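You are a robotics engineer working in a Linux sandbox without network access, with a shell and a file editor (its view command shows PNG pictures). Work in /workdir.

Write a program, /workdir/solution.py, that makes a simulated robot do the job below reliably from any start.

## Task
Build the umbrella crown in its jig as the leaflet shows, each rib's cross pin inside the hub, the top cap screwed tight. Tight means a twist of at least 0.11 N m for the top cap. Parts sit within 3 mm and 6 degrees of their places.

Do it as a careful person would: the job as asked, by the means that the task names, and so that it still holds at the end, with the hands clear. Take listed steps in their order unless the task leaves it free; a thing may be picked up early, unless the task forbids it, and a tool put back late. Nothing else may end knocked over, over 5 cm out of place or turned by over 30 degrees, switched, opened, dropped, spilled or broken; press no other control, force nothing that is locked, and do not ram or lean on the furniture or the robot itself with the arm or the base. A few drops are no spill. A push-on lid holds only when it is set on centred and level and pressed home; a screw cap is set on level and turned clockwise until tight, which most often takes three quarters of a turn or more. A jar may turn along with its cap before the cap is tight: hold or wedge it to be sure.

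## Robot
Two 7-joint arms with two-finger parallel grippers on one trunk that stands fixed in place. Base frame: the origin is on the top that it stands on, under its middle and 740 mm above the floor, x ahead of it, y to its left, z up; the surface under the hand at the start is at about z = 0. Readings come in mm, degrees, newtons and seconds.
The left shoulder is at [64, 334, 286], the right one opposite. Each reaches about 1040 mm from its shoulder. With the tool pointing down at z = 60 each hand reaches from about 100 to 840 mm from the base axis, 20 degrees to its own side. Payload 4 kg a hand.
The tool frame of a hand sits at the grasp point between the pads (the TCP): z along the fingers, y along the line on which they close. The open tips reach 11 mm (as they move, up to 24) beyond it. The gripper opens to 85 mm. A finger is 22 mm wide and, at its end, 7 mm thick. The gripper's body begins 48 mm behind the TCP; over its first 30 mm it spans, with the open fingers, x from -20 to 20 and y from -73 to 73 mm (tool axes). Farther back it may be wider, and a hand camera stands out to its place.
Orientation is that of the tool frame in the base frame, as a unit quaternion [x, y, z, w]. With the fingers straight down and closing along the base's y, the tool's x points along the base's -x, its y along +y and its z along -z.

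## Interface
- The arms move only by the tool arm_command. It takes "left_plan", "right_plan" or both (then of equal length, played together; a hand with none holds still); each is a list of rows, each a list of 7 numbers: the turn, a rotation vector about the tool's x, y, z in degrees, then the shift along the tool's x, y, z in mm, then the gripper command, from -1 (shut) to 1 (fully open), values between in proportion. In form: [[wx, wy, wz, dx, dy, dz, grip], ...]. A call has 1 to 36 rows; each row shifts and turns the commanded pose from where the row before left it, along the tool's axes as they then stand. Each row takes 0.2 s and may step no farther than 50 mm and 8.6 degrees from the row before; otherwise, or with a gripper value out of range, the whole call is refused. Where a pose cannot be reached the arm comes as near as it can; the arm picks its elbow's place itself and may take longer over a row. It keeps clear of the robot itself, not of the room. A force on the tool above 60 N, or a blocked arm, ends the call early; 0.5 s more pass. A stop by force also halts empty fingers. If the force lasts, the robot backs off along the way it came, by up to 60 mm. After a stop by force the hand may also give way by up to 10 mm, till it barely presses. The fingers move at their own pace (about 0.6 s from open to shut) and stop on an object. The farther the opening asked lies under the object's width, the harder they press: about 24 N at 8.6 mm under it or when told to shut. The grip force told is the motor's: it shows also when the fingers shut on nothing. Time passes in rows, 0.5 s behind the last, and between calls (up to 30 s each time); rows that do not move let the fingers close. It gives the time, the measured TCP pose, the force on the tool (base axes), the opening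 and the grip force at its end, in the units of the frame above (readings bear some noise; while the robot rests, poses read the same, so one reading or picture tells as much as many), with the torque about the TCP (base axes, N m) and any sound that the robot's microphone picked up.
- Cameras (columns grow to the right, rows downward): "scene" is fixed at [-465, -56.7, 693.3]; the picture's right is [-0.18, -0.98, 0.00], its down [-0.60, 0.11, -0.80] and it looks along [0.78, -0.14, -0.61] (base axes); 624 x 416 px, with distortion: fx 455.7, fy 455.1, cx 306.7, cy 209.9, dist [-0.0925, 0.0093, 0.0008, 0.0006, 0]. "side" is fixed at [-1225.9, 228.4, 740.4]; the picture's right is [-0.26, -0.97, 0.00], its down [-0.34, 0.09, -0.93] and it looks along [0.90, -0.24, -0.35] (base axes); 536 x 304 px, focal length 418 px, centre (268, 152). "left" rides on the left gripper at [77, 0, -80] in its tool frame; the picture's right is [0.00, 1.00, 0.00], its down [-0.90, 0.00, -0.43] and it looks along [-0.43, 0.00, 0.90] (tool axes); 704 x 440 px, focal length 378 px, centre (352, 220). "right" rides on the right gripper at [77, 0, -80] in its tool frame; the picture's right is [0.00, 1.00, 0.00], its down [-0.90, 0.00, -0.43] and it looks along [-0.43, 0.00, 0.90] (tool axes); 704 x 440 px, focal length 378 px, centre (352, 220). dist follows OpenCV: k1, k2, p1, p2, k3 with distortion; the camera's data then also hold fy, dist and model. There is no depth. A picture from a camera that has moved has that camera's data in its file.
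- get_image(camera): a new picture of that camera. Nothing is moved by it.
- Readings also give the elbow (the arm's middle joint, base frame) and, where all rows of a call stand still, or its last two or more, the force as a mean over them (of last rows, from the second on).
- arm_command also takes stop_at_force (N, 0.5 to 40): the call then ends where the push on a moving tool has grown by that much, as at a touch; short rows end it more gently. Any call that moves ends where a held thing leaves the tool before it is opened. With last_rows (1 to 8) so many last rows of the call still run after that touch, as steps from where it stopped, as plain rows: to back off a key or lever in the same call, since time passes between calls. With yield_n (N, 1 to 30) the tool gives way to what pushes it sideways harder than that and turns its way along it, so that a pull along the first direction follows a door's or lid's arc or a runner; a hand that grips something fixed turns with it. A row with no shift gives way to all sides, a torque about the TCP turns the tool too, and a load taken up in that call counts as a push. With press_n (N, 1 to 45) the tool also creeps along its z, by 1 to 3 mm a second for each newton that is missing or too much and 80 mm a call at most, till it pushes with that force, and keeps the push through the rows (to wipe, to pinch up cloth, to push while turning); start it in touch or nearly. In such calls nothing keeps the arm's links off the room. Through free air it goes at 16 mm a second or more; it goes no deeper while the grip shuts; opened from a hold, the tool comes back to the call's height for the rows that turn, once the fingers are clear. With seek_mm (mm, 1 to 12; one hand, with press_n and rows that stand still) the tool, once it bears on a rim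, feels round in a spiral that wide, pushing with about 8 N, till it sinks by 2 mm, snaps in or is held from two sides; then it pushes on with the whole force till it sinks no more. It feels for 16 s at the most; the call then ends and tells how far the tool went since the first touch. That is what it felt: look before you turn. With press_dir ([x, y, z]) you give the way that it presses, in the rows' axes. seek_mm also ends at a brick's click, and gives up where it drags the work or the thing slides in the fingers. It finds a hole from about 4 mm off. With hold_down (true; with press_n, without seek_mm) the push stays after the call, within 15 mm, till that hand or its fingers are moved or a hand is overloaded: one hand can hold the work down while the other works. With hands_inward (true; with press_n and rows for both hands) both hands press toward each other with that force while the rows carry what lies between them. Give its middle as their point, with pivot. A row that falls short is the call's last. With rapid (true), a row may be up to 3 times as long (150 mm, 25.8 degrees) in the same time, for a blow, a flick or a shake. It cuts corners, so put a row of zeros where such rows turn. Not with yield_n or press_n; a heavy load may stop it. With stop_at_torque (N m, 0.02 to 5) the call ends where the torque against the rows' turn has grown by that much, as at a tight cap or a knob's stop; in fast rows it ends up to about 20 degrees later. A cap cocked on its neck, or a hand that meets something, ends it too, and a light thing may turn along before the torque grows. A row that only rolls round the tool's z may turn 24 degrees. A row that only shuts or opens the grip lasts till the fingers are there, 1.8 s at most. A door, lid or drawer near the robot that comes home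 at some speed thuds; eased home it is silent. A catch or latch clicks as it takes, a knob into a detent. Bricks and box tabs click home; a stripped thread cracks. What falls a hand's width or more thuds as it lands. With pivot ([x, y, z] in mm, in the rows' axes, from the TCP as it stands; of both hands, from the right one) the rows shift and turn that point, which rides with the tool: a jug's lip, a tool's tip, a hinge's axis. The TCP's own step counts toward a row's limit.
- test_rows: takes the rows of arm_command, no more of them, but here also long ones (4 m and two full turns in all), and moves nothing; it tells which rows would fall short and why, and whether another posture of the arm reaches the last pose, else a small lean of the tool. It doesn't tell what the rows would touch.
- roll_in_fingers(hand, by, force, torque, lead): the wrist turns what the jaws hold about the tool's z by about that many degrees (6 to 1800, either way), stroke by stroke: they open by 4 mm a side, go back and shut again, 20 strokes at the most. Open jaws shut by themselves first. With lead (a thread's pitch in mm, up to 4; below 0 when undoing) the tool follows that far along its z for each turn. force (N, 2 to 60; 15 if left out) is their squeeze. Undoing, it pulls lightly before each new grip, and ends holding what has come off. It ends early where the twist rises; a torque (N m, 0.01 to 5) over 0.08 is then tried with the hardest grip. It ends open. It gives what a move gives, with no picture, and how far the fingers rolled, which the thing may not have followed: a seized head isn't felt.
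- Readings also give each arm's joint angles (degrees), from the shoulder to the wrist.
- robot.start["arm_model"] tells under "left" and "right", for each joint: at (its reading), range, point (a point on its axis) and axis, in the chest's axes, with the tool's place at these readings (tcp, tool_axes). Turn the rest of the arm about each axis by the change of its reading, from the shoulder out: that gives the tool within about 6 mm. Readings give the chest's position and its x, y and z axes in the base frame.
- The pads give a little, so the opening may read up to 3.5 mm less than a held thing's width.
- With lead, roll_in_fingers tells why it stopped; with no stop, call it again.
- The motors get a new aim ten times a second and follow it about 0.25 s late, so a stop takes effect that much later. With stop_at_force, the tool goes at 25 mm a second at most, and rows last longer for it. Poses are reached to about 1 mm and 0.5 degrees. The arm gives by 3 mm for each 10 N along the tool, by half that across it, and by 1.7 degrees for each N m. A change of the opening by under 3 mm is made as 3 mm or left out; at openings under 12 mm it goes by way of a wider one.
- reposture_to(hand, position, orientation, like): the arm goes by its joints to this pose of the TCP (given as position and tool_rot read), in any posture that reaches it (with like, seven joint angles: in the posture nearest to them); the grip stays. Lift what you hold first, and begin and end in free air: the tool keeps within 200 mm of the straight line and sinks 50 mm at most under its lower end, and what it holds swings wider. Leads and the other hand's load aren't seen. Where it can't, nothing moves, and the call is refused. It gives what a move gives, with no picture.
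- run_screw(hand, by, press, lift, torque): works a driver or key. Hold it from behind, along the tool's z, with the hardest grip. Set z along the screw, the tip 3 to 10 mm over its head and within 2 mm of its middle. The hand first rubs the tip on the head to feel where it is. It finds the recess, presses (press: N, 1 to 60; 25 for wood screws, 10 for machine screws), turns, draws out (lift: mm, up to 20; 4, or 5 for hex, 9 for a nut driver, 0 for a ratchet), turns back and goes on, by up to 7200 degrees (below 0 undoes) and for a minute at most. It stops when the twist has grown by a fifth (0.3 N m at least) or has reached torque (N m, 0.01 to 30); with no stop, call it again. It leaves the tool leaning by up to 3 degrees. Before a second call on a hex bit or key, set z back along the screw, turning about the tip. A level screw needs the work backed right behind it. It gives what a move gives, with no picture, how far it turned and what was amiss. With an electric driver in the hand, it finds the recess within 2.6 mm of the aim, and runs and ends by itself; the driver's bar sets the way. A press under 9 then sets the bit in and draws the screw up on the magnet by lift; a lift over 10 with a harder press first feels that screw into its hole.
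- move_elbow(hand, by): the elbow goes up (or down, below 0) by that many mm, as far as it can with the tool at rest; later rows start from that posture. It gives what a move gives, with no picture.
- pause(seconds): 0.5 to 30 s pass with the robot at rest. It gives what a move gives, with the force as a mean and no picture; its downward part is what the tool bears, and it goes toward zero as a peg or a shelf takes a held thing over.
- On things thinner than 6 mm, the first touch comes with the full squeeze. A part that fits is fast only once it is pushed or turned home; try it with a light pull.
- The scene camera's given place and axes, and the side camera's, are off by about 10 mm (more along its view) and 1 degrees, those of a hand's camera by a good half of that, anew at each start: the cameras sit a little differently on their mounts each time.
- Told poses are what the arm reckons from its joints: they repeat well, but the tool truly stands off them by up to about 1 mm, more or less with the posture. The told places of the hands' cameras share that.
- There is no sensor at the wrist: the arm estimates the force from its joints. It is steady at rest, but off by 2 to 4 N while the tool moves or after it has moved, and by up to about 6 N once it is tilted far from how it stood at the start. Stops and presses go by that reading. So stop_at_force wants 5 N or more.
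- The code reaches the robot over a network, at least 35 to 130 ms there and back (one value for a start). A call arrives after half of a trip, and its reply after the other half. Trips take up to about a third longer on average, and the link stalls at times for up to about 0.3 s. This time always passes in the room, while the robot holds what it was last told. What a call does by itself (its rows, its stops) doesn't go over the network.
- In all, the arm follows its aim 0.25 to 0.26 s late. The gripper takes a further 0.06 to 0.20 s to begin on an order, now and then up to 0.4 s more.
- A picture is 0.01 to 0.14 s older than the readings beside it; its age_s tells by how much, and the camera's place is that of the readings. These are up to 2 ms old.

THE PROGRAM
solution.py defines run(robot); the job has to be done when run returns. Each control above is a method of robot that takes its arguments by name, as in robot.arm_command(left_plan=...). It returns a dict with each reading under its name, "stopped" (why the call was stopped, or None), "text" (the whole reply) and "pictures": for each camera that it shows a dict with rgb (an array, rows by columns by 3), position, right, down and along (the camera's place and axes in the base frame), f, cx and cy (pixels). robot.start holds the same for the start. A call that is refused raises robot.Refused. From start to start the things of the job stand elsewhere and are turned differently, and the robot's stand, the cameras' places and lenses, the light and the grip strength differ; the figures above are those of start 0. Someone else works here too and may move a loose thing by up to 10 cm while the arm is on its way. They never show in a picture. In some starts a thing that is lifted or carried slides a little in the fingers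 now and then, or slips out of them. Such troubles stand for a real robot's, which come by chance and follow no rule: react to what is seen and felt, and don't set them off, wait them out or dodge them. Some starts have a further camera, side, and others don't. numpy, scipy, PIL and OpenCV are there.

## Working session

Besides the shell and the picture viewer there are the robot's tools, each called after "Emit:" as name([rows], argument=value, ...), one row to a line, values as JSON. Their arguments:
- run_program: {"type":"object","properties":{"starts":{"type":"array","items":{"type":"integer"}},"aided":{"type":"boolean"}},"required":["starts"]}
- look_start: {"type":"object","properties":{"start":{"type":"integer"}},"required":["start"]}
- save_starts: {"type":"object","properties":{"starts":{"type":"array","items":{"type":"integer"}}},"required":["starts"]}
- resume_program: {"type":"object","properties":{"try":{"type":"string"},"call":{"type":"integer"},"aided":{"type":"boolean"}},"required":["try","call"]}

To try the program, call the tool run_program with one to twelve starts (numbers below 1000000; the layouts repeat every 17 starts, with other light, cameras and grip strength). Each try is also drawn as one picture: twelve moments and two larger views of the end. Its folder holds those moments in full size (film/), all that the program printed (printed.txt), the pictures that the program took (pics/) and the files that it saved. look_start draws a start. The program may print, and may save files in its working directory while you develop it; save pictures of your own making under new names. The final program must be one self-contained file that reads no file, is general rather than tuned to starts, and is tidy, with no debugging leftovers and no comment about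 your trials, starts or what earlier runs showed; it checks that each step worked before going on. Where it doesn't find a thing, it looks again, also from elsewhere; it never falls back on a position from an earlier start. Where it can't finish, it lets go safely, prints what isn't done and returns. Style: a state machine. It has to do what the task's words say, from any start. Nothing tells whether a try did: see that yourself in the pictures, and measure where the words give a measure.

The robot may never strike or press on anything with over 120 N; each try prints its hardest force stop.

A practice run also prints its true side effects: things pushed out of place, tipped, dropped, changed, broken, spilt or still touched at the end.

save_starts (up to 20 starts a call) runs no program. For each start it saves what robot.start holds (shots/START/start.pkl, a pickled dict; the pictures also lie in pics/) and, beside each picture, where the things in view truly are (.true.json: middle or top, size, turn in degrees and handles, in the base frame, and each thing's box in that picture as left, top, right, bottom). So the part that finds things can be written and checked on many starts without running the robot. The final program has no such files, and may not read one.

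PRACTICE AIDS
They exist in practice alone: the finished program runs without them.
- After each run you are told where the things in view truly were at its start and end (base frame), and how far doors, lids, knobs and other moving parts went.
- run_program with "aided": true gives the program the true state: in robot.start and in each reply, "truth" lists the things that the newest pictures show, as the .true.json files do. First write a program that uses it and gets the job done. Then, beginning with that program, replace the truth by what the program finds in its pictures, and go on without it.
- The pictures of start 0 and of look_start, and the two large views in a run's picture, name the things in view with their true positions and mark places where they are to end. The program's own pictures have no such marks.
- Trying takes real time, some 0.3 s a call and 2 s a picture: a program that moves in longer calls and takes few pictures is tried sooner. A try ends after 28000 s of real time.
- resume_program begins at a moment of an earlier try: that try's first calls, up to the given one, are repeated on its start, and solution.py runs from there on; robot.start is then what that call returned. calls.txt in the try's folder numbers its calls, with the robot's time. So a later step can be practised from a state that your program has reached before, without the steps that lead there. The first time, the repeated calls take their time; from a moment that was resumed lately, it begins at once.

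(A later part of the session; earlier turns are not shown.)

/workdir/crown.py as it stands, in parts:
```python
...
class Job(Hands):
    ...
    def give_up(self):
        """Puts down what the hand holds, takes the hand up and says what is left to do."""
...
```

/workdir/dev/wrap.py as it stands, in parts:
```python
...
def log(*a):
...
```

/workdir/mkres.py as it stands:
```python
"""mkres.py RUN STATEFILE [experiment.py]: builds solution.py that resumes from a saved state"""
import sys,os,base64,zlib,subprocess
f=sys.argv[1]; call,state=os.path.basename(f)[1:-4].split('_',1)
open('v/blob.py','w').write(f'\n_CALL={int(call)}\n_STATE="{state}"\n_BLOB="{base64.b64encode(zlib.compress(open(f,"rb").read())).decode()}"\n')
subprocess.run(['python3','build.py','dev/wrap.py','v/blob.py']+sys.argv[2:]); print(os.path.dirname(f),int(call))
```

```bash
cd /workdir && cat src/f_plan.py; cat lg.sh tr.sh build.py; ls runs | tail -30
```

```text
# ---------------------------------------------------------------- grips and plans


@lru_cache(maxsize=None)
def hand_balls(gap):
    """Balls (x, y, z, radius) that cover the hand at an opening, in tool axes."""
    tip, y = tip_reach(gap), gap / 2
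    side = [(x, y + 3.5, tip - z, 4.5) for x in (-7, 0, 7) for z in (4.5, 12, 20, 28)]
    side += [(0, y + 9, tip - 11, 8), (0, y + 9, tip - 24, 8), (0, y + 15, tip - 42, 14),
             (0, 42 + 0.3 * y, -58, 19), (0, 26, -68, 21), (84, 22, -93, 18), (-42, 12, -83, 19)]
    middle = [(0, 0, -68, 20), (0, 0, -112, 46), (55, 0, -95, 18), (84, 0, -93, 18), (0, 0, -165, 48),
              (48, 0, -168, 35), (0, 0, -230, 50), (0, 0, -305, 60)]
    return np.array(side + [(x, -y, z, r) for x, y, z, r in side] + middle, float)


@lru_cache(maxsize=None)
def finger_points(gap):
    """Points of the fingers and the palm at an opening, in tool axes."""
    ys = [side * (gap / 2 + y) for side in (1, -1) for y in (2, 6)]
    return np.array([*product((-12, 0, 12), ys, tip_reach(gap) - np.arange(0.5, 30, 2.5)), (0, 0, -46)])


def backed(tool, distance):
    """A tool pose drawn back along the fingers."""
    return tool.shifted(-distance * tool.R[:, 2])


def along(poses, pitch):
    """Poses a pitch apart on the straight lines through some that are all turned alike."""
    return poses[:1] + [Pose(p, b.R) for a, b in zip(poses, poses[1:])
                        for p in np.linspace(a.p, b.p, int(norm(b.p - a.p) / pitch) + 2)[1:]]


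# Where the fingers close on a part, how wide it is there, and how far their tips may pass that point.
Hold = namedtuple("Hold", "place width bites cost", defaults=[0])
# A straight way for a hand, the opening on it, and the joint angles with which it begins.
Plan = namedtuple("Plan", "arm way opening cost width joints", defaults=[0, None, None])

TIP_HEIGHT, CRUISE_HEIGHT, SAFE_HEIGHT, RIB_RADIUS = 130.0, 138.0, 160.0, 64.6
HANDOVER_COST = 80
FINGER_CORNERS = np.array([*product((-11, 11), (-7, 7), [24.3]), *product((-7, 7), (-14, 14), [20.3])])
FOLDS = (-15, 0, 112, 0, 83), (-2, 0, 105, 0, 77), (-25, 0, 100, 0, 105)


class Step:
    """One part of the build: where it may be gripped, and where it ends in the jig.

    seat is the height of the part's foot in the crown, entry where it meets the crown on its way
    down, and end how far the hand takes it; it may bear that much (slack) higher. proof is the
    share of its edges that has to be seen in the crown.
    """

    def __init__(self, name, holds, seat, entry=TIP_HEIGHT, end=None, slack=2.0, sector=0, proof=0.4):
        self.name, self.kind, self.holds, self.sector, self.proof = name, KINDS[name], holds, sector, proof
        self.seat, self.entry, self.end, self.slack = seat, entry, end or seat, slack
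        self.beyond = 0 if name == "runner" else max(4, slack)
        spins = [("spin", angle) for angle in {"shaft": (5, -5, *range(-10, -56, -5)), "hub": (5, -5, 0)}.get(name, ())]
        self.remedies = [("centre", 1), *[("sight", 45)] * (name == "shaft"), ("seek", 2), *spins[:2],
                         ("seek", 4), *spins[2:]]

    def goals(self, jig):
        """The poses in which the part is right in the jig."""
        if self.name == "rib":
            return [jig @ upright([0, 0, 0], 60 * self.sector) @ Pose([RIB_RADIUS, 0, self.seat])]
        return [jig @ upright([0, 0, self.seat], yaw) for yaw in range(0, 360, self.kind.period or 15)]

    def balls(self, pose):
        """Balls that outline the part at a pose."""
        points = self.kind.bulk.points
        points = points[::len(points) // 60 + 1]
        return np.c_[pose.apply(points), np.full(len(points), 2.0)]

    def upper_side(self, part):
        """The part's pose, turned over if it is the same that way and then lies more upright."""
        return max((part @ side for side in self.kind.sides), key=lambda pose: pose.R[2, 2])

    @staticmethod
    def skew(held):
        """How far the fingers point from straight down the part, given its pose in the hand."""
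        return angle_between(held.R[:, 2], -UP)

    @staticmethod
    def stands(held, width):
        """Whether a hand that holds the part so can stand it on a level."""
        balls = hand_balls(width)
        return (held.local(balls[:, :3])[:, 2] - balls[:, 3] > np.where(balls[:, 3] > 10, 4, -5)).all()

    def grips(self, part, leans, floor, tight=False):
        """Tool pose, opening, cost and width of each way to grip the part with level jaws.

        For a tight place there are more of them, with a narrow opening and nearer to the pads' edges.
        """
        axis = self.kind.axis(part)
        lying = abs(axis[2]) < 0.97
        yaws = (bearing(axis) + vec(0, 180) if lying
                else part.yaw + np.arange(0, 360, 60 if self.name == "shaft" else 5 if tight else 15))
        spares = (6,) if tight else (11, 7) if self.name == "rib" else (16, 8)
        for side, yaw, hold in product(self.kind.sides, yaws, self.holds):
            pose = part @ side
            square = angle_about(heading(yaw + 90), pose.R[:, 2], UP)
            bites = (6.5, 3) if lying and part.tilt > 3 else hold.bites
            angles = {*leans, square} if len(leans) > 1 and abs(square) < 50 else leans
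            for lean, bite, edge in product(angles, bites, (0, 1.5)[:1 + tight]):
                R, anchor = tool_down(yaw, lean), pose.apply(hold.place)
                behind = np.clip((0.3 * bite + edge) / np.tan(np.radians(max(abs(lean), 1))), 2, 18 if edge else 11)
                corner = (anchor - np.copysign(behind, lean) * heading(yaw)) * FLAT
                corner[2] = max(anchor[2] - bite, floor + 0.7)
                tool = Pose(corner - R @ vec(np.copysign(11, lean), 0, tip_reach(hold.width)), R)
                held = tool.inverse() @ pose
                if self.skew(held) > 91 and len(self.kind.sides) > 1:
                    continue
                if self.kind.shape.distance(held.local(finger_points(hold.width))).min() < 0:
                    continue
                cost = abs(lean) / 6 + 5 * (bite != bites[0]) + 3 * edge
                if self.skew(held) < (40 if self.name == "shaft" else 5):
                    cost += hold.cost
                elif self.name != "shaft" and self.stands(held, hold.width):
                    cost += hold.cost + 12 + self.skew(held) / 8
                else:
                    cost += HANDOVER_COST + 20 - hold.cost + abs(lean) / 6
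                for spare in spares:
                    yield tool, hold.width + spare, cost + 6 * (spare != spares[0]), hold.width

    def in_jaws(self, held, gap):
        """The part's pose in the hand once the jaws have shut on it and turned it square to them."""
        kind, jaws = self.kind, vec(0, 1, 0)
        axis = kind.axis(held)
        grip = held.apply(kind.middle) + axis * ((tip_reach(gap) * UP - held.apply(kind.middle)) @ axis)
        held = held.spun(grip, np.cross(axis, jaws) / norm(np.cross(axis, jaws)) * (angle_between(axis, jaws) - 90))
        if kind.length:
            axis, period = kind.axis(held), 180 if self.name == "rib" else 60
            edgewise = period / 2 * (gap > (4.7 if self.name == "rib" else 9.6))
            held = held.spun(grip, axis * wrap(angle_about(axis, held.R[:, 1], jaws) + edgewise, period))
        return min((held.shifted(-grip * jaws) @ side for side in kind.sides), key=self.skew)


RIB_HOLDS = [Hold((x, 0, 3), 3.7, (4,), cost) for x, cost in ((-12, 0), (6, 8), (-32, 12), (26, 20), (-41, 30))]
RIB_HOLDS += [Hold((50, 0, 3), 5.6, (4,), 35)]
STEPS = [
    Step("shaft", [Hold((0, 0, 80), 9, (18, 4)), Hold((0, 0, 28), 9, (4,), 20)], 12, entry=34, slack=10),
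    Step("runner", [Hold((0, 0, 28), 25.6, (6, 1.5)), Hold((0, 0, 8), 17, (4,), 20)], 34, end=39),
    Step("spring", [Hold((0, 0, 15), 14.4, (8, 3))], 66, proof=0.3),
    Step("hub", [Hold((0, 0, 15), 35.4, (6, 2)), Hold((0, 0, 5), 18, (4,), 20)], 87.3),
    *[Step("rib", RIB_HOLDS, 103, entry=113, slack=1.2, sector=sector) for sector in range(6)],
    Step("plate", [Hold((0, 0, 6), 16.8, (1.3,)), Hold((0, 0, 1.5), 33.6, (3,), 20)], 108.3, slack=1.5, proof=0.52),
    Step("washer", [Hold((0, 0, 3), 21.6, (2.1,))], 117.3),
    Step("cap", [Hold((0, 0, 10), 27.2, (6, 1))], 123.3, end=127.1)]


def best_plan(bench, options, but=None, least=1.5, allowed=None):
    """The best of the plans that has room and is in reach, with its joint angles; or None."""
    def shunned(plan):
        end = plan.way[-1]
        fails = sum(norm(end.p - bad.p) < 40 and (end.R * bad.R).sum() > 2.8 for bad in plan.arm.failures)
        return plan._replace(cost=plan.cost + 25 * fails + bench.crowding(plan.arm.shoulder, end.p) / 4)

    best = None
    for plan in sorted(map(shunned, options), key=lambda option: option.cost):
        if best and plan.cost >= best.cost:
            break
        if not all(map(plan.arm.spans, plan.way)):
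            continue
        room = bench.clearance(along(plan.way, 12), hand_balls(plan.opening), but)
        cost = plan.cost + 1.5 * max(0, 6 - room) + 5 * max(0, 1.5 - room)
        if room < least or (best and cost >= best.cost) or (allowed and not allowed(plan)):
            continue
        arm, aloft = plan.arm, plan.arm.raised(plan.way[0], max(SAFE_HEIGHT, plan.way[0].p[2]))
        joints = arm.posture(plan.way)
        if joints is not None and arm.within_limits(arm.inverse(aloft, joints)):
            cost += abs(joints[2]) / 8 + max(0, 35 - joints[3]) / 3 + max(0, 15 - joints[5])
            cost += max(0, abs(joints[6]) - 120) / 15 + abs(joints[6] - arm.joints[6]) / 50
            if not best or cost < best.cost:
                best = plan._replace(cost=cost, joints=joints)
    return best


def climbs(arm, pose, joints):
    """For each of a row of heights: the poses that lead up to it, or as far as they can, and the joints there."""
    top = None
    for z in np.arange(SAFE_HEIGHT, 481, 25):
        poses = [pose] + [arm.raised(pose, level) for level in sorted({SAFE_HEIGHT, z}) if level > pose.p[2] + 1]
        there = arm.inverse(poses[-1], joints)
        if there is not None and (np.abs(there) < arm.limits[:, 1]).all():
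            top = poses, there
        yield top


def detours(arm, bench):
    """Ways from one posture to another: directly, drawn in close to the base, or by way of the jig's side."""
    yield lambda a, b: [a, b]
    if bench:
        for fold in FOLDS:
            yield lambda a, b: [a, vec(a[0], *fold, a[6]), vec(b[0], *fold, b[6]), b]
        for base in arm.base_angle(bench.jig.p) + vec(0, -25, 25, -50, 50):
            yield lambda a, b: [a, vec(base, *a[1:]), vec(base, *b[1:]), b]


def free_way(bench, arm, goal, joints, balls, detour):
    """The poses that lead up, the joint angles to swing through, and the poses that lead down to the goal."""
    best = None
    for level, ends in enumerate(zip(climbs(arm, arm.aim, arm.joints), climbs(arm, goal, joints))):
        if not all(ends):
            continue
        (up, a), (down, b) = ends
        stops = detour(a, b)
        swing = np.vstack([np.linspace(p, q, int(np.abs(q - p)[:6].max() / 2 + abs(q - p)[6] / 12) + 2)
                           for p, q in zip(stops, stops[1:])])
        room = 99
        if bench:
            aloft = [pose for pose in along(up, 20) + along(down, 20) if pose.p[2] > SAFE_HEIGHT - 2]
            room = min(bench.clearance([arm.forward(q)[0] for q in swing], balls),
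                       bench.clearance(aloft, balls) + 12, min(map(arm.elbow_room, swing)) + 15)
        cost = level / 2 + max(0, 18 - room)
        if room > 1 and (not best or cost < best[0]):
            best = cost, (up[1:], stops[1:], down[::-1])
        if room > 18:
            break


def dragged(kind, part, spot, shift):
    """Where a part ends that is drawn along by one spot of it."""
    lever = (spot - part.apply(kind.middle)) * FLAT
    return part.spun(spot, np.degrees(np.cross(lever, shift)) / (lever @ lever + 33 ** 2)).shifted(shift)


def way_out(jig, kind, part):
    """How far a part has come along the middle of a gap between the jig's posts."""
    points = jig.local(part.apply(kind.middle) + np.outer([0, -1, 1], kind.length * kind.axis(part)))
    gaps = [points @ heading(yaw) - 0.7 * abs(points @ heading(yaw + 90)) for yaw in range(30, 360, 60)]
    return max(middle + max(ends) for middle, *ends in gaps) / 2


def plan_rake(bench, arms, step, part):
    """A way to bear on a part with the shut fingers' tips and draw it out toward the jig's edge; or None."""
    kind, options, balls = step.kind, [], hand_balls(0)
    for offset in (-48, -24, 0, 24, 48) if kind.length else (0,):
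        spot = part.apply(kind.middle) + offset * kind.axis(part)
        spot[2] += 3 if kind.length else kind.span(part)[1] - spot[2]
        touches = []
        for yaw, lean, roll in product(range(0, 360, 10), (10, 25, 38, 50, 60), range(0, 360, 180 if kind.length else 90)):
            R = tool_down(yaw, lean) @ turn_z(roll)
            corners = FINGER_CORNERS @ R.T
            touch = Pose(spot - corners[np.argsort(corners[:, 2])[:2]].mean(0), R)
            if (lean < 20 or (spot - bench.jig.p) @ heading(yaw) < 0) and bench.clearance([touch], balls, part.p) > 0:
                touches.append(touch)
        for yaw, length in product(range(0, 360, 20), (18, 36, 60)):
            shift = length * heading(yaw)
            places = [dragged(kind, part, spot, share * shift) for share in (0.3, 0.6, 1)]
            gain = way_out(bench.jig, kind, places[-1]) - way_out(bench.jig, kind, part)
            if (gain > 6 and norm((places[-1].apply(kind.middle) - bench.jig.p)[:2]) < Jig.RADIUS - 6
                    and bench.clearance(places, step.balls(Pose()) * [1, 1, 1, 0], part.p) > -1):
                options += [Plan(arm, [backed(touch, 120), touch.shifted(7 * UP), touch, touch.shifted(shift),
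                                       backed(touch.shifted(shift + 7 * UP), 120)], 0, touch.tilt / 6 - gain)
                            for touch in touches for arm in arms]
    return best_plan(bench, options, part.p, 0)


def plan_handover(bench, step, giver, held, taker, spots):
    """Plans for both hands by which the other one takes the part from above; or None for both."""
    own, pairs = hand_balls(round(giver.gap)), []
    for side in step.kind.sides:
        for tool, opening, cost, width in step.grips(Pose(), [0], -np.inf):
            tool, other = held @ side @ tool, hand_balls(opening)
            centres = np.array([pose.apply(other[:, :3]) for pose in along([backed(tool, 70), tool], 5)])
            room = (norm(centres[:, :, None] - own[:, :3]) - other[:, 3:] - own[:, 3]).min()
            if room > 1.5:
                pairs.append((cost - 3 * min(room, 12), tool, opening, width))
    middle, across = held.apply(step.kind.middle), unit(giver.shoulder - taker.shoulder)
    for _, tool, opening, width in sorted(pairs, key=lambda pair: pair[0])[:3]:
        apart = unit(tool.R[:, 2] - UP)
        level = turn(unit(np.cross(apart, across)) * angle_between(apart, across))
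        for z, spot in product((170, 260), spots):
            options = []
            for yaw, roll in product((0, -25, 25), range(0, 360, 30)):
                giving = Pose(spot + z * UP, turn_z(yaw) @ turn(roll * across) @ level) @ Pose(-middle)
                taking = giving @ tool
                if max(giving.R[2, 2], taking.R[2, 2]) < 0.1:
                    options.append([Plan(giver, [giving, backed(giving, 70)], round(giver.gap) + 16),
                                    Plan(taker, [backed(taking, 70), taking], opening, 0, width)])
            options = [[best_plan(bench, [plan], least=10) for plan in pair] for pair in options
                       if all(plan.arm.spans(pose) for plan in pair for pose in plan.way)]
            if any(map(all, options)):
                return min(filter(all, options), key=lambda pair: pair[0].cost + pair[1].cost)
    return None, None


#!/bin/bash
# lg.sh start [width]: key lines of the last log
cat $(ls -d runs/*_start$1|tail -1)/log.txt | grep -v '^   \. \|^   \[v\|^   > \|^PLAN\|^SEEN\|^PLACE' | sed 's/stopped in row.*changed by.*/FORCE/; s/array//g' | cut -c1-${2:-150}
#!/bin/bash
# tr.sh RUN: troubles and remedies in each start of a run
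for d in runs/$1_start*; do echo "== $d"; awk '/^STEP/{s=$2 $3} /^TROUBLE|^NOWAY|^SEARCH|^FEEL|^SPOT|^HANDOVER|^TAKEN|^REFIT|SWING|PICKLE|heard: (thud|crack)|^INJECT/{print s": "$0}' $d/log.txt | sed 's/array//g' | cut -c1-${2:-170}; done
import sys,glob
text=''.join(open(f).read() for f in sorted(glob.glob('src/*.py'))).rstrip()+'\n'
open('crown.py','w').write(text)
for f in sys.argv[1:]: text+=open(f).read()
open('solution.py','w').write(text)
compile(text,'solution.py','exec')
026_start1
026_start2
026_start5
026_start7
026_start8
027_start343
027_start344
027_start346
027_start349
027_start350
027_start351
027_start352
027_start353
027_start354
027_start355
027_start356
028_start346
029_start351
030_start357
030_start358
030_start359
030_start360
030_start361
030_start362
030_start363
030_start364
030_start365
030_start368
030_start370
030_start371
```

```bash
cd /workdir && cat src/d_find.py
```

```text
# ---------------------------------------------------------------- finding things on the bench


def tinted(tints, colour):
    """How well tints lie in a colour's ranges of brightness, redness and blueness (0 to 1)."""
    low, high = np.array(colour, np.float32).T
    outside = np.maximum(low - tints, tints - high) / np.float32([0.3, 0.08, 0.1])
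    return np.clip(0.5 - outside.max(-1), 0, 1)


WOOD = (-0.8, 0.6), (-0.1, 0.15), (-0.2, 0.12)
BLUE = (-1.0, 0.3), (-1.2, -0.34), (0.3, 1.2)
BLACK = (-4, -0.42), (-0.5, -0.06), (0.06, 0.6)
STEEL = (-0.6, 1.5), (-0.36, -0.1), (0.11, 0.45)
CREAM = (-0.3, 1.2), (-0.35, -0.09), (-0.2, 0.11)
BRASS = (-0.7, 1.5), (-0.3, 0.4), (-2.5, -0.28)
RED = (-1.2, 0.4), (0.27, 1.5), (-0.1, 0.6)
GREY = (-4, 1.5), (-0.43, -0.08), (0.08, 0.55)


class Chart:
    """A square lattice on a level."""

    def __init__(self, middle, half, cell, z):
        line = np.arange(-half, half + 0.1, cell)
        self.cell = cell
        self.points = np.stack(np.meshgrid(middle[0] + line, middle[1] + line, [z], indexing="ij"),
                               -1)[:, :, 0].astype(np.float32)

    def read(self, view):
        """The tints that a view shows on the lattice, and where it shows them."""
        pixels = view.project(self.points).astype(np.float32)
        ahead = view.camera.local(self.points)[..., 2] > 0.4 * norm(self.points - view.camera.p)
        tints, clear = (cv2.remap(image, pixels, None, cv2.INTER_LINEAR)
                        for image in (view.tints, view.clear))
        return tints, clear * ahead.astype(np.float32)

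    def mean(self, image, region, reach, yaw=0.0):
        """The image's mean over a region, a test of x and y, set on each cell and turned by yaw."""
        line = np.arange(-(reach // self.cell), reach // self.cell + 1) * self.cell
        x, y, _ = np.moveaxis(np.dstack(np.meshgrid(line, line, [0], indexing="ij")) @ turn_z(yaw), -1, 0)
        weights = region(x, y).astype(np.float32)
        return cv2.filter2D(image, -1, weights / weights.sum(), borderType=cv2.BORDER_CONSTANT)

    def overview(self, views, colour):
        """The share of the views that show each cell in a colour, and the best that any shows."""
        shown = [(tinted(tints, colour) * seen, seen) for tints, seen in map(self.read, views)]
        hits, seen = np.moveaxis(np.array(shown), 1, 0)
        return hits.sum(0) / (seen.sum(0) + 0.1), hits.max(0), seen.max(0)


def find_jig(views):
    """The rough place of the blue disc, or None."""
    chart = Chart([300, 0], 800, 5, Jig.FLOOR)
    blue = chart.overview(views, BLUE)[0]
    score = (chart.mean(blue, lambda x, y: np.hypot(x, y) < Jig.RADIUS, 115)
             - chart.mean(blue, lambda x, y: np.abs(np.hypot(x, y) - 128) < 12, 140))
    return upright(chart.points.reshape(-1, 3)[score.argmax()] * [1, 1, 0]) if score.max() > 0.3 else None


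def find_leaflet(views, jig):
    """The pose of the middle of the leaflet's lower edge, x pointing behind it, or None."""
    chart = Chart(jig.p, 600, 5, 0)
    _, wood, seen = chart.overview(views, WOOD)
    bench = np.maximum(wood, np.float32(norm(chart.points - jig.p) < Jig.RADIUS + 10))
    bench = cv2.morphologyEx(bench, cv2.MORPH_OPEN, np.ones((3, 3)))
    offsets, best = chart.points - jig.p, (0.0, None)
    for yaw in range(0, 360, 3):
        sheet = chart.mean(seen * (1 - bench), lambda x, y: (abs(x - 20) < 20) & (abs(y) < 210), 220, yaw)
        front = chart.mean(bench, lambda x, y: (abs(x + 12) < 12) & (abs(y) < 210), 220, yaw)
        sides = chart.mean(bench, lambda x, y: (abs(x - 20) < 20) & (abs(abs(y) - 235) < 25), 270, yaw)
        score = sheet * front * sides * (offsets @ heading(yaw) > 100) * (norm(offsets) < 400)
        if score.max() > best[0]:
            best = score.max(), upright(chart.points.reshape(-1, 3)[score.argmax()], yaw)
    return best[1] if best[0] > 0.2 else None


class Walls:
    """The sides of the bare bench top, but for those that are open toward free points of the room."""

    def __init__(self, views, jig, shoulders, free):
        chart = Chart(jig.p, 900, 10, 0)
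        share, best, _ = chart.overview(views, WOOD)
        wood = cv2.morphologyEx(np.uint8(best > 0.8), cv2.MORPH_OPEN, np.ones((5, 5)))
        _, labels, sizes, _ = cv2.connectedComponentsWithStats(wood)
        large = 1 + np.flatnonzero(sizes[1:, cv2.CC_STAT_AREA] > 0.15 * wood.sum())
        inside = [chart.points[np.isin(labels, large)]] + [p + ring(100, 0, pitch=40)[0] for p in shoulders]
        sides = ConvexHull(np.vstack(inside)[:, :2]).equations
        self.sides = sides[(free[:, :2] @ sides[:, :2].T + sides[:, 2] < 0).all(0)]
        self.bare = chart.points[cv2.erode(np.uint8(share > 0.6), np.ones((7, 7))) > 0]

    def distance(self, points):
        return -(points[:, :2] @ self.sides[:, :2].T + self.sides[:, 2]).max(1)


class Kind:
    """What a sort of part looks like: its shape, colour and size, and how it repeats when turned.

    A rod has a half length. level is the height at which the part is laid out, and a two-sided
    part is the same when it is turned over.
    """

    def __init__(self, name, shape, colour, radius, height, period=None, length=0.0, level=0.0,
                 two_sided=False):
        self.name, self.shape, self.colour = name, shape, colour
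        self.radius, self.height, self.length = radius, height, length
        self.period, self.level = period, level
        self.bulk = RIB_BULK if shape is RIB else shape
        self.middle = height / 2 * UP
        self.sides = [Pose(), Pose(height * UP, turn([180, 0, 0]))][:1 + two_sided]

    def axis(self, pose):
        """The direction of the long axis of a rib, or of the axis of another part."""
        return pose.R[:, 0 if self.shape is RIB else 2]

    def span(self, pose):
        """The heights of the lowest and the highest point."""
        heights = pose.apply(self.shape.points)[:, 2]
        return heights.min(), heights.max()

    @cached_property
    def facets(self):
        return ConvexHull(self.shape.points - self.middle).equations

    def at_rest(self, pose, floor):
        """The pose into which the part would topple from this one on a floor."""
        normals = self.facets[:, :3] @ pose.R.T
        down = normals[np.argmin(-self.facets[:, 3] / np.maximum(-normals[:, 2], 0.01) ** 0.3
                                 + 99 * (normals[:, 2] > -0.75))]
        pose = pose.spun(pose.apply(self.middle), unit(np.cross(down, -UP)) * angle_between(down, -UP))
        return pose.shifted((floor - self.span(pose)[0]) * UP)

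    def blobs(self, view, chart, tints, seen):
        """Strength and rough pose of each patch of this colour and size on a view's chart."""
        match = tinted(tints, self.colour) * seen
        ground = np.maximum(tinted(tints, WOOD), tinted(tints, BLUE) * (self.colour != BLUE))
        clutter = np.maximum(match, 0.7 * (1 - ground) * seen)
        rim = self.radius + (5 if self.length else 8 + self.height / 3)
        core, reach = max(2, 0.85 * self.radius), self.length + rim + 4
        yaws = np.arange(0, 180, 5.0) if self.length else [0.0]

        def away(x, y):
            return np.hypot(np.maximum(abs(x) - self.length, 0), y)

        scores = np.array([chart.mean(match, lambda x, y: away(x, y) <= core, reach, yaw)
                           - chart.mean(clutter, lambda x, y: abs(away(x, y) - rim) < 3, reach, yaw)
                           for yaw in yaws])
        score = scores.max(0)
        peaks = np.argwhere((score > 0.2) & (score == maximum_filter(score, 11)))
        z = self.level + (self.height if self.height < 7 else self.height / 2)
        return [(score[i, k], upright(view.on_level(view.project(chart.points[i, k]), z),
                                      yaws[scores[:, i, k].argmax()]).at_height(self.level))
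                for i, k in peaks]

    def settle(self, view, rough, screen=None):
        """Fits the shape near a rough pose."""
        step = max(0.5, norm(rough.p - view.camera.p) / 300)
        if self.length:
            yaws, spans = [-2, 0, 2, 178, 180, 182], ((20, step), (3, step))
        else:
            yaws, spans = np.arange(0, self.period or 1, 5), ((6, step), (6, step))
        pose = best_match(view, self.shape, [rough @ upright([0, 0, 0], yaw) for yaw in yaws],
                          grid(*spans, (0, 1), axes=rough.R), screen)
        return fit([view], self.shape, pose, [3, 3, 0, 0, 0, 4 if self.period else 0],
                   screen=screen, reaches=(3, 2, 1.5))

    def recognise(self, view, rough, screen=None):
        """Like settle, but without support where a part of the same colour fits better."""
        found = self.settle(view, rough, screen)
        rivals = [k for k in KINDS.values() if k.colour == self.colour == BLACK and k is not self]
        if any(k.settle(view, rough, screen).support > found.support for k in rivals):
            return found._replace(support=0.0)
        return found


KINDS = {kind.name: kind for kind in (
    Kind("stand", STAND, BLUE, 26, 6, period=90),
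    Kind("shaft", SHAFT, STEEL, 4.8, 118, period=60, length=50),
    Kind("runner", RUNNER, BLACK, 12.75, 32),
    Kind("spring", SPRING, STEEL, 7.4, 20, two_sided=True),
    Kind("hub", HUB, CREAM, 17.9, 21, period=60),
    Kind("rib", RIB, STEEL, 1.8, 6, period=360, length=50, level=12, two_sided=True),
    Kind("plate", PLATE, BRASS, 17, 9),
    Kind("washer", WASHER, RED, 11, 6, two_sided=True),
    Kind("cap", CAP, BLACK, 14, 18))}

# A stray is a part that was not found by the way in which such parts are laid out.
Sighting = namedtuple("Sighting", "pose score stray", defaults=[False])


class Bench:
    """What is known of the bench: the things that stay, and where the loose ones were seen."""

    def __init__(self, jig, leaflet, walls, shoulders):
        self.jig, self.leaflet, self.walls, self.shoulders = jig, leaflet, walls, np.array(shoulders)
        self.fixtures = [(jig, JIG), (Pose(), MAST)] + [(Pose(p * FLAT), ARM_BASE) for p in shoulders]
        self.fixtures += [(leaflet, LEAFLET)] if leaflet else []
        self.seen = {name: [] for name in KINDS}
        self.loose = {name: 6 if name == "rib" else 1 for name in KINDS}
        self.built, self.rest, self.shaft_waits = [], [], True

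    def likely(self, name):
        """The best sightings of a kind, as many as there are loose parts of it."""
        return [s for s in self.seen[name] if s.score > 0.04][:self.loose[name]]

    def floor(self, point):
        return Jig.FLOOR if norm((point - self.jig.p)[:2]) < Jig.RADIUS else 0.0

    def crowding(self, shoulder, point):
        """How closely an arm has to pass the other one to reach a point (0 where there is room)."""
        other = max(self.shoulders - shoulder, key=norm)
        return max(0, 200 - norm(np.linspace(0, point - shoulder, 20)[:, :2] - other[:2]).min())

    def screen(self, points, eye, grown=0.5):
        """Which points the fixtures hide from the eye."""
        return np.any([solid.hides(pose.local(points), pose.local(eye), grown)
                       for pose, solid in self.fixtures], 0)

    def sight(self, views, names, middle=None, half=560):
        """Where the views show each of the named kinds, the likeliest place first."""
        middle = self.jig.p if middle is None else middle
        found = {name: [] for name in names}
        for view in views:
            centre = middle if half < 300 else view.on_level(view.centre + [0, 40], 0)
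            chart = Chart(centre, min(half, 0.9 * view.camera.p[2]), 2.0, 10)
            tints, seen = chart.read(view)
            for name in names:
                kind = KINDS[name]
                blobs = [(strength, pose) for strength, pose in kind.blobs(view, chart, tints, seen)
                         if norm(pose.p - middle) < half
                         and not self.screen(pose.p[None] + 0.5 * kind.height * UP, view.camera.p, 4)[0]]
                for strength, pose in sorted(blobs, key=lambda b: -b[0])[:8 if kind.colour == STEEL else 3]:
                    match = kind.recognise(view, pose, self.screen)
                    if match.support > 0.45 and match.count > 25:
                        nearness = 300 / max(200, norm(match.pose.p - view.camera.p))
                        found[name].append(Sighting(match.pose, nearness * strength * match.support ** 3))
        return {name: merged(sightings) for name, sightings in found.items()}

    def update(self, views, middle=None, half=560):
        """Takes in new views; what they should have shown again and do not becomes doubtful."""
        def in_view(point):
            return ((middle is None or norm(point - middle) < half)
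                    and any(view.sees(point[None], 40)[0] and not self.screen(point[None], view.camera.p, 8)[0]
                            for view in views))

        strays = [s.pose.apply(KINDS[name].bulk.points) for name in KINDS for s in self.seen[name] if s.stray]
        names = [name for name in KINDS if name != "shaft" and self.loose[name] > sum(s.stray for s in self.seen[name])]
        fresh = self.sight(views, names, middle, half)
        if self.shaft_waits:
            fresh["shaft"] = [s._replace(pose=shaft_in(s.pose, views[-1])) for s in fresh["stand"]]
        for name, sightings in fresh.items():
            sightings[:] = [s for s in sightings if all(norm((points - s.pose.p)[:, :2]).min() > 12 for points in strays)]
            old = [s._replace(score=s.score * (0.2 if in_view(s.pose.p) and not s.stray else 1))
                   for s in self.seen[name] if s.stray or all(norm(s.pose.p - new.pose.p) > 16 for new in sightings)]
            self.seen[name] = merged(sightings + old)
        return fresh

    def take(self, name, place):
        """Notes that a hand has taken a part."""
        if name == "rib" and place[2] > 8 and not self.floor(place):
            self.rest += [place] + [s.pose.p for s in self.likely(name) if not s.stray]
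        self.forget(name, place)
        self.loose[name] -= 1
        self.seen[name], self.shaft_waits = self.likely(name), False

    def bare(self):
        """Places on the open bench, away from all things and from the ribs' rest."""
        rest = np.array(self.rest + [s.pose.p for s in self.likely("rib")] + [self.jig.p]) * FLAT
        return [p for p in self.walls.bare[(self.walls.bare[:, :2] // 10 % 3 == 0).all(1)]
                if norm(rest - p).min() > 95 and self.clearance([Pose(p)], np.array([[0, 0, 45, 45.0]])) >= 0]

    def lookouts(self, firsts):
        """Places from which the whole bench in reach is seen, beginning with the likeliest ones."""
        start = [*firsts, self.jig.p][0]
        others = sorted(self.walls.bare, key=lambda p: norm(p - start))
        near = [p for p in others if norm(p - start) < 260] if norm(self.jig.p - start) > 260 else []
        others = [p for p in others if norm(p - self.jig.p) < 540]
        places = []
        for group, apart in ((firsts, 100), (near, 200), ([self.jig.p], 55), (others, 200)):
            for p in group:
                if all(norm((p - q)[:2]) > apart for q in places) and norm((self.shoulders - p)[:, :2]).min() < 760:
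                    places.append(p * FLAT)
        return places

    def add_stray(self, name, pose):
        self.seen[name].insert(0, Sighting(pose, 10.0, True))

    def forget(self, name, place):
        self.seen[name] = [s for s in self.seen[name] if norm(s.pose.p - place) > 12]

    def things(self):
        """Name, pose and shape of each loose thing."""
        return [(name, s.pose, KINDS[name].bulk) for name in KINDS for s in self.likely(name)]

    def obstacles(self, but=None):
        """The solids that a hand has to keep off, but for the part at the place but."""
        return ([(pose, ARM_ROOM if shape is ARM_BASE else shape) for pose, shape in self.fixtures]
                + self.built + [(self.jig, DISC), (Pose(), self.walls)]
                + [(pose, shape) for name, pose, shape in self.things()
                   if but is None or name == "stand" or norm(pose.p - but) > 12])

    def known_bodies(self):
        """Convex bodies that span all the things whose place is known."""
        solids = self.fixtures + self.built + [thing[1:] for thing in self.things()]
        solids += [(self.leaflet, LEAFLET_FOOT)] if self.leaflet else []
        rim = self.jig.apply(ring(Jig.RADIUS, 0, pitch=12)[0])
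        return ([body for pose, shape in solids for body in shape.bodies(pose)]
                + [np.array([a, b, a + Jig.FLOOR * UP, b + Jig.FLOOR * UP]) for a, b in zip(rim, np.roll(rim, 1, 0))])

    def clearance(self, tools, balls, but=None):
        """The least distance from the obstacles of balls that ride on a tool at these poses."""
        centres = np.concatenate([tool.apply(balls[:, :3]) for tool in tools])
        radii = np.tile(balls[:, 3], len(tools))
        floor = (centres[:, 2] - radii)[radii > 10].min(initial=99)
        return min(floor, *[(solid.distance(pose.local(centres)) - radii).min()
                            for pose, solid in self.obstacles(but)])


def shaft_in(stand, view):
    """The shaft's pose in its stand: its flats lie along one pair of the stand's sides."""
    return best_match(view, SHAFT, [stand @ upright([0, 0, 6], yaw) for yaw in (0, 30)], np.zeros((1, 3)))


def has_slid(before, after, bodies):
    """Whether a part in the hand, which the bodies span in one view, shows elsewhere in a later one."""
    mask = before.covered(bodies) * before.clear
    edges = [norm(view.slopes[1]) / (norm(view.slopes[1]) + 4) for view in (before, after)]
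    first, second = [image - cv2.GaussianBlur(image, (0, 0), 4) for image in edges]
    lag = max(range(-40, 41), key=lambda lag: (mask * first * np.roll(second, -lag, 0)).sum())
    log("INHAND", lag)
    return abs(lag) > 3


def in_hand(view, shape, tool, held):
    """The pose of a part in the hand as a view shows it, if it may have slid or swung between the pads."""
    expected, axes = tool @ held, tool.R
    poses = [expected.spun(tool.apply(12 * UP), angle * axes[:, 1]) for angle in range(-16, 17, 2)]
    start = best_match(view, shape, poses, grid((7, 0.7), (0, 1), (8, 2), axes=axes))
    found = fit([view], shape, start, [2, 1.5, 2, 0, 4, 0], axes)
    log("REFIT", (tool.inverse() @ found.pose).p - held.p, turn_of(axes.T @ found.pose.R @ held.R.T), found.support)
    return tool.inverse() @ found.pose


def swung(view, tool, held):
    """The shaft's pose in the hand if it has swung between the pads, by where a view shows its foot."""
    poses = [(tool @ held).spun(tool.apply(12 * UP), angle * tool.R[:, 1]) for angle in np.arange(-16, 16.1, 0.25)]
    scores = [scan(view, SHAFT, pose, np.zeros((1, 3)), lambda points, _: pose.local(points)[:, 2] > 5)
              for pose in poses]
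    log("SWUNG", np.argmax(scores) / 4 - 16, np.max(scores))
    return tool.inverse() @ poses[np.argmax(scores)]


def merged(sightings):
    """Joins the sightings of one place; the best of them gives the pose."""
    groups = []
    for sighting in sorted(sightings, key=lambda s: -s.score):
        near = [i for i, group in enumerate(groups) if norm(group.pose.p - sighting.pose.p) < 16]
        if near:
            groups[near[0]] = groups[near[0]]._replace(score=groups[near[0]].score + 0.3 * sighting.score)
        else:
            groups.append(sighting)
    return sorted(groups, key=lambda s: -s.score)


# ---------------------------------------------------------------- finding a part however it lies


def unlike_disc(view, jig):
    """0 at the pixels that look like the jig's disc round them, whose sheen is nearly grey; else 1."""
    disc = view.covered([jig.apply(ring(Jig.RADIUS, Jig.FLOOR, pitch=12)[0])]) > 0
    if not disc.any():
        return 1
    signs = np.dstack([view.tints[..., 0] / 3, view.tints[..., 2] - view.tints[..., 1]])
    ground = np.where(disc[..., None], signs, np.median(signs[disc], 0))[::8, ::8]
    ground = cv2.resize(median_filter(ground, (11, 11, 1)), disc.shape[::-1])
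    return np.where(disc, np.clip((norm(signs - ground) - 0.06) / 0.06, 0, 1), 1)


class Space:
    """How likely each cell of a block of space holds something of a kind's colour, by all views."""

    HALF, CELL, TOP = 160.0, 2.0, 146.0

    def __init__(self, views, kind, bench, middle):
        line = np.arange(-self.HALF, self.HALF + 0.1, self.CELL)
        self.points = np.stack(np.meshgrid(middle[0] + line, middle[1] + line, np.arange(1, self.TOP, self.CELL),
                                           indexing="ij"), -1).astype(np.float32)
        colour = GREY if kind.colour in (STEEL, BLACK) else kind.colour
        mend = cv2.getStructuringElement(cv2.MORPH_ELLIPSE, (1, 1) if kind.length else (13, 13))
        known, self.masks, votes, voters = bench.known_bodies(), [], 0, 0.7
        for view in views:
            free = view.clear * (1 - cv2.dilate(view.covered(known), np.ones((5, 5))))
            hit = cv2.morphologyEx(tinted(view.tints, colour) * unlike_disc(view, bench.jig), cv2.MORPH_CLOSE, mend)
            self.masks.append((view, hit, free))
            image = np.dstack([free * (2.5 * hit - 1.5), free]).astype(np.float32)
            seen = view.sample(view.project(self.points), np.pad(image[1:-1, 1:-1], ((1, 1), (1, 1), (0, 0))))
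            votes, voters = votes + seen[..., 0], voters + seen[..., 1]
        self.filled = np.maximum(votes / voters, 0)

    def at(self, points):
        return map_coordinates(self.filled, np.moveaxis((points - self.points[0, 0, 0]) / self.CELL, -1, 0), order=1)

    def agreement(self, shape, pose):
        """How well the shape's outline and the patches of the colour cover each other (0 to 1)."""
        both, either = 0, 200
        for view, hit, free in self.masks:
            inside = view.covered(shape.bodies(pose))
            both += (inside * hit * free).sum()
            either += (np.maximum(inside, hit * cv2.dilate(inside, np.ones((11, 11)))) * free).sum()
        return both / either

    def lumps(self, radius, jig):
        """Frames in the middles of the fullest lone places about that large: low, or in the jig."""
        size = int(1.4 * radius / self.CELL) | 1
        mean = uniform_filter(self.filled, size, mode="constant")
        score = mean - uniform_filter(mean, (3 * size, 3 * size, 1), mode="constant")
        score *= (self.points[..., 2] < 36) | (norm(self.points[..., :2] - jig.p[:2]) < Jig.RADIUS)
        found, least = [], max(0.1, 0.4 * score.max())
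        while len(found) < 4 and score.max() > least:
            found.append(Pose(self.points.reshape(-1, 3)[score.argmax()]))
            score[(np.abs(self.points - found[-1].p) < [2 * radius, 2 * radius, 40]).all(-1)] = 0
        return found

    def rods(self, radius):
        """Frames in the middles of the likeliest thin rods as long as a rib, x along them."""
        cloud, weights = self.points[self.filled > 0.4], self.filled[self.filled > 0.4]
        found, chance = [], np.random.default_rng(0)
        while len(cloud) > 30 and len(found) < 6:
            a, b = cloud[chance.integers(len(cloud), size=(2, 4000))]
            keep = (norm(b - a) > 25) & (norm(b - a) < 115)
            if not keep.any():
                break
            middles, ways = (a + b)[keep] / 2, unit(b - a)[keep]
            sides = unit(np.cross(UP + [1e-3, 0, 0], ways))
            lines = middles[:, None] + np.arange(-104, 105, 2.0)[:, None] * ways[:, None]
            beside = np.minimum(*[self.at(lines + sign * (radius + 5) * sides[:, None]) for sign in (1, -1)])
            score = uniform_filter(np.maximum(self.at(lines) - beside, 0), (1, 57), mode="constant")
            i, k = np.unravel_index(score.argmax(), score.shape)
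            if score[i, k] < 0.15:
                break
            frame = Pose(lines[i, k], np.stack([ways[i], sides[i], np.cross(ways[i], sides[i])], 1))
            for _ in range(3):
                local = frame.local(cloud)
                near = (np.abs(local) < [60, radius + 2.5, 3 * radius + 5]).all(1)
                if near.sum() > 8:
                    (dy, dz), (y, z) = np.polyfit(local[near, 0], local[near, 1:], 1, w=weights[near])
                    frame = frame @ Pose([0, y, z], turn(np.degrees([0, -dz, dy])))
            found.append(frame)
            cloud, weights = cloud[~near], weights[~near]
        return found


def attitudes(kind):
    """The ways in which a part may be turned in the frame of a lump or a rod."""
    if kind.length:
        rolls = [turn([0, 90, 0]) @ turn_z(30)] if kind.name == "shaft" else [np.eye(3), turn([90, 0, 0])]
        return [turn_z(end + yaw) @ turn([0, pitch, 0]) @ roll
                for end, yaw, pitch, roll in product((0, 180), (-1.2, 0, 1.2), (-3, 0, 3), rolls)]
    tilts = [(0, 360), (20, 45), (42, 30), (64, 20), (85, 15)]
    tilts += [(180 - tilt, step) for tilt, step in tilts[:-1] if len(kind.sides) == 1]
    return [turn_z(yaw) @ turn([0, tilt, 0]) @ turn_z(spin) for tilt, step in tilts for yaw in range(0, 360, step)
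            for spin in range(0, kind.period if kind.period and step == 360 else 1, 15)]


Find = namedtuple("Find", "pose support agreement merit")


def locate(views, kind, bench, middle):
    """The places, unknown so far, at which several views show a part of a kind; the best first."""
    space, shape = Space(views, kind, bench, middle), kind.shape
    if shape is SPRING:
        views, shape = [view.painted(hit) for view, hit, _ in space.masks], Shape(Drum(7.3, 0, 20))

    def trials(poses, axes, spans, spread, bonus):
        matches = best_matches(views, shape, poses, grid(*spans, axes=axes), bench.screen)
        for way_up in (-1, 0, 1):
            for pose in [p for p in matches if round(p.R[2, 2]) == way_up][:2]:
                found = fit(views, shape, pose, spread, axes, bench.screen, (4, 3, 2, 1.5, 1.5))
                agreement = space.agreement(kind.shape, found.pose)
                sunk = max(0, -1.5 - kind.span(found.pose)[0])
                merit = found.support + agreement + 0.2 * np.log(found.count + 1) - 0.1 * sunk + bonus
                yield Find(found.pose, found.support, agreement, merit)

    finds = []
    for seed in space.rods(kind.radius) if kind.length else space.lumps(kind.radius, bench.jig):
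        poses = [seed @ Pose(-R @ kind.middle, R) for R in attitudes(kind)]
        spans = ((24, 1.5), (2, 1), (6, 2)) if kind.length else ((5, 1), (5, 1), (12, 2))
        options = list(trials(poses, seed.R, spans, [3, 3, 3, 0 if kind.length else 8, 8, 8], 0))
        for floor in {bench.floor(seed.p), kind.level}:
            options += trials([kind.at_rest(pose, floor) for pose in poses], turn_z(seed.yaw),
                              (*spans[:2], (0, 1)), [3, 3, 0, 0, 0, 8], 0.12)
        if options:
            best = max(options, key=lambda find: find.merit)
            rested = kind.at_rest(best.pose, bench.floor(best.pose.apply(kind.middle)))
            if not kind.length and norm(rested.apply(shape.points) - best.pose.apply(shape.points)).max() < 4:
                best = best._replace(pose=rested)
            centre = best.pose.apply(kind.middle)
            hovers = centre[2] > 70 and norm((centre - bench.jig.p)[:2]) > 140
            finds += [] if hovers or bench.screen(centre[None], centre + UP)[0] else [best]
    return sorted(finds, key=lambda find: -find.support - find.agreement)
```

```bash
cd /workdir && ls runs/030_start370/ | head -100; cat dev/exp2.py; grep -n "" runs/030_start370/calls.txt | sed -n '195,210p'
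```

```text
calls.txt
film
film.png
log.txt
pics
printed.txt
s0000_survey.pkl
s0039_approach.pkl
s0039_choose.pkl
s0042_descend.pkl
s0046_grasp.pkl
s0051_carry.pkl
s0051_route.pkl
s0054_seat.pkl
s0057_release.pkl
s0060_advance.pkl
s0060_approach.pkl
s0060_choose.pkl
s0063_descend.pkl
s0065_grasp.pkl
s0069_carry.pkl
s0069_route.pkl
s0073_seat.pkl
s0076_release.pkl
s0079_advance.pkl
s0079_approach.pkl
s0079_choose.pkl
s0082_descend.pkl
s0084_grasp.pkl
s0089_route.pkl
s0089_set_down.pkl
s0096_approach.pkl
s0096_choose.pkl
s0100_descend.pkl
s0102_grasp.pkl
s0106_carry.pkl
s0106_route.pkl
s0110_seat.pkl
s0115_release.pkl
s0118_advance.pkl
s0118_approach.pkl
s0118_choose.pkl
s0121_descend.pkl
s0123_grasp.pkl
s0127_carry.pkl
s0127_route.pkl
s0131_seat.pkl
s0134_release.pkl
s0137_advance.pkl
s0137_approach.pkl
s0137_choose.pkl
s0140_descend.pkl
s0142_grasp.pkl
s0146_carry.pkl
s0146_route.pkl
s0150_seat.pkl
s0153_release.pkl
s0156_advance.pkl
s0156_approach.pkl
s0156_choose.pkl
s0159_descend.pkl
s0161_grasp.pkl
s0165_carry.pkl
s0165_route.pkl
s0169_seat.pkl
s0172_release.pkl
s0175_advance.pkl
s0175_approach.pkl
s0175_choose.pkl
s0178_descend.pkl
s0180_grasp.pkl
s0184_carry.pkl
s0184_route.pkl
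s0188_seat.pkl
s0189_recover.pkl
s0191_choose.pkl
s0191_search.pkl
s0203_approach.pkl
s0203_choose.pkl
s0206_descend.pkl
s0208_grasp.pkl
s0212_carry.pkl
s0212_route.pkl
s0216_seat.pkl
s0219_release.pkl
s0222_advance.pkl
s0222_approach.pkl
s0222_choose.pkl
s0225_descend.pkl
s0227_grasp.pkl
s0231_carry.pkl
s0231_route.pkl
s0235_seat.pkl
s0238_release.pkl
s0241_advance.pkl
s0241_approach.pkl
s0241_choose.pkl
s0244_descend.pkl
s0246_grasp.pkl
s0250_carry.pkl

def experiment(job, robot):
    job.carry()
    true, arm = job.held, job.arm
    for dx, pitch, dz in [(4, 0, 0), (0, 5, 0), (-5, 0, 4), (0, -7, -3), (2, 2, -5), (2.5, 0, 0)]:
        job.hold(true.spun(12 * UP, [0, pitch, 0]).shifted([dx, 0, dz]))
        log("TEST", dx, pitch, dz, job.held.p - true.p)
        try:
            job.seat()
        except Trouble as t:
            log("TROUBLE", t)
        log("RESULT", job.held.p - true.p, (arm.pose @ true).p - job.goal.p)
        job.go(arm.aim.shifted(30 * UP), step=8)
        job.hold(true)
        job.go(job.over_seat(CRUISE_HEIGHT))
    job.seat(); job.release()
195:195 371.3 s reposture_to
196:196 372.2 s arm_command
197:197 372.3 s get_image
198:198 378.1 s reposture_to
199:199 379.1 s arm_command
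200:200 379.2 s get_image
201:201 384.5 s reposture_to
202:202 385.4 s arm_command
203:203 385.5 s get_image
204:204 419.2 s reposture_to
205:205 421.2 s arm_command
206:206 421.3 s get_image
207:207 423.8 s arm_command
208:208 423.8 s get_image
209:209 424.9 s arm_command
210:210 426.2 s arm_command
```

```bash
cd /workdir && cat > dev/exp3.py <<'E'

def experiment(job, robot):
    job.finds = []
    job.troubles = 2
    n = len(job.todo)
    state = job.choose
    while state and len(job.todo) == n:
        log("STATE", state, job)
        job.patience -= 1
        try: state = state() if job.patience else job.give_up()
        except (Trouble, job.arm.robot.Refused, ValueError) as trouble:
            log("TROUBLE", trouble); state = job.recover if job.patience > 0 else None
E
python3 mkres.py runs/030_start370/s0203_choose.pkl dev/exp3.py; sed -i 's/\^INJECT/^INJECT|^RAKE|^TOUCH|^DRAGGED/' tr.sh; grep -n "STEP\|TROUBLE\|SEARCH" runs/030_start370/log.txt | cut -c1-220 | sed -n '8,30p'
```

```text
runs/030_start370 203
318:STEP rib 2
347:TROUBLE the left arm stopped: stopped in row 6 (left hand): the held thing left the tool; the commanded pose is now the measured one
352:STEP rib 2
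367:SEARCH [275.76 119.56   0.  ] [([277.8, 75.9, 11.9], 0, 0.8, 0.76), ([277.8, 75.9, 11.9], 0, 0.8, 0.75), ([277.9, 75.8, 11.9], 0, 0.79, 0.76), ([116.5, 123.7, 146.0], 4, 0.21, 0.53), ([328.3, 87.5, 67.8], 90, 0.22, 0
369:STEP rib 2
410:STEP rib 3
451:STEP rib 4
476:TROUBLE the left arm stopped: stopped in row 3 (left hand): the held thing left the tool; the commanded pose is now the measured one
481:STEP rib 4
496:SEARCH [ 280.24 -185.68    0.  ] [([278.6, -186.6, 11.9], 0, 0.84, 0.82), ([278.6, -186.6, 11.9], 0, 0.84, 0.82), ([278.6, -186.6, 11.9], 0, 0.84, 0.82), ([254.4, -337.8, 133.2], 90, 0.22, 0.33), ([263.9, -335.1, 135
498:STEP rib 4
538:STEP rib 5
556:SEARCH [330.11 105.1    0.  ] [([324.9, 88.2, 67.8], 90, 0.26, 0.28), ([324.0, 88.2, 67.8], 90, 0.26, 0.21), ([331.7, 68.8, 57.8], 56, 0.18, 0.06), ([295.0, 54.6, 67.8], 90, 0.16, 0.05), ([282.4, 147.8, 67.8], 90, 0.
570:SEARCH [210.11 265.1    0.  ] [([62.2, 122.5, 115.0], 33, 0.22, 0.43), ([105.5, 164.3, 152.5], 31, 0.12, 0.46), ([95.1, 128.3, 132.0], 38, 0.23, 0.32), ([98.1, 134.4, 134.2], 38, 0.23, 0.29), ([82.4, 133.1, 122.8], 2
584:SEARCH [170.11 -14.9    0.  ] [([11.4, -146.2, 104.8], 47, 0.26, 0.47), ([41.3, -154.4, 116.6], 87, 0.24, 0.41), ([20.3, -146.3, 103.9], 43, 0.21, 0.43), ([35.2, -143.4, 114.4], 90, 0.21, 0.42), ([25.1, -150.2, 100.3
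598:SEARCH [420.11 -74.9    0.  ] [([305.2, 6.3, 53.2], 89, 0.31, 0.2), ([296.9, 35.9, 38.9], 40, 0.27, 0.19), ([294.9, 38.4, 38.9], 40, 0.23, 0.18), ([332.7, 72.0, 67.8], 90, 0.2, 0.18), ([309.2, -9.1, 38.9], 40, 0.14, 
612:SEARCH [460.11 265.1    0.  ] [([624.3, 341.3, 120.8], 90, 0.35, 0.64), ([604.7, 359.4, 132.3], 90, 0.34, 0.63), ([605.5, 363.4, 131.7], 90, 0.3, 0.65), ([619.3, 346.8, 123.6], 89, 0.21, 0.57), ([430.9, 128.5, 47.2],
627:SEARCH [621.31 341.21   0.  ] [([732.7, 496.5, 61.1], 56, 0.11, 0.41), ([761.0, 423.9, 3.2], 90, 0.06, 0.38), ([781.6, 450.0, 3.2], 90, 0.01, 0.38), ([779.4, 464.7, 15.2], 90, 0.0, 0.38), ([781.6, 449.8, 3.2], 90, 0.
641:SEARCH [ 40.11 145.1    0.  ] [([-73.0, 4.7, 138.6], 90, 0.26, 0.65), ([-76.0, -13.4, 3.2], 90, 0.22, 0.32), ([-114.3, -10.6, 15.2], 90, 0.23, 0.24), ([-81.7, -5.1, 15.2], 90, 0.15, 0.32), ([-48.0, 15.8, 17.1], 26, 0
658:SEARCH [-75.21   2.63   0.  ] [([-107.9, -153.6, 17.1], 26, 0.47, 0.29), ([-44.6, -91.2, 108.0], 34, 0.41, 0.35), ([-105.3, -155.3, 11.9], 0, 0.45, 0.3), ([-57.2, -96.0, 139.1], 90, 0.11, 0.44), ([-13.6, -91.4, 117.2
673:SEARCH [340.11 435.1    0.  ] [([292.1, 607.9, 99.5], 89, 0.42, 0.16)]
702:SEARCH [ 180.11 -214.9     0.  ] [([137.7, -366.4, 141.7], 90, 0.1, 0.65), ([200.1, -361.8, 137.7], 90, 0.12, 0.62), ([135.1, -369.6, 131.4], 90, 0.1, 0.62), ([189.2, -352.6, 147.5], 90, 0.09, 0.63), ([200.4, -369.2,
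716:SEARCH [ 380.11 -274.9     0.  ] [([479.9, -431.7, 75.3], 90, 0.26, 0.56), ([467.0, -411.2, 98.7], 90, 0.26, 0.56), ([465.6, -402.7, 108.1], 90, 0.22, 0.58), ([453.6, -410.9, 103.5], 89, 0.22, 0.53), ([327.5, -426.5,
```

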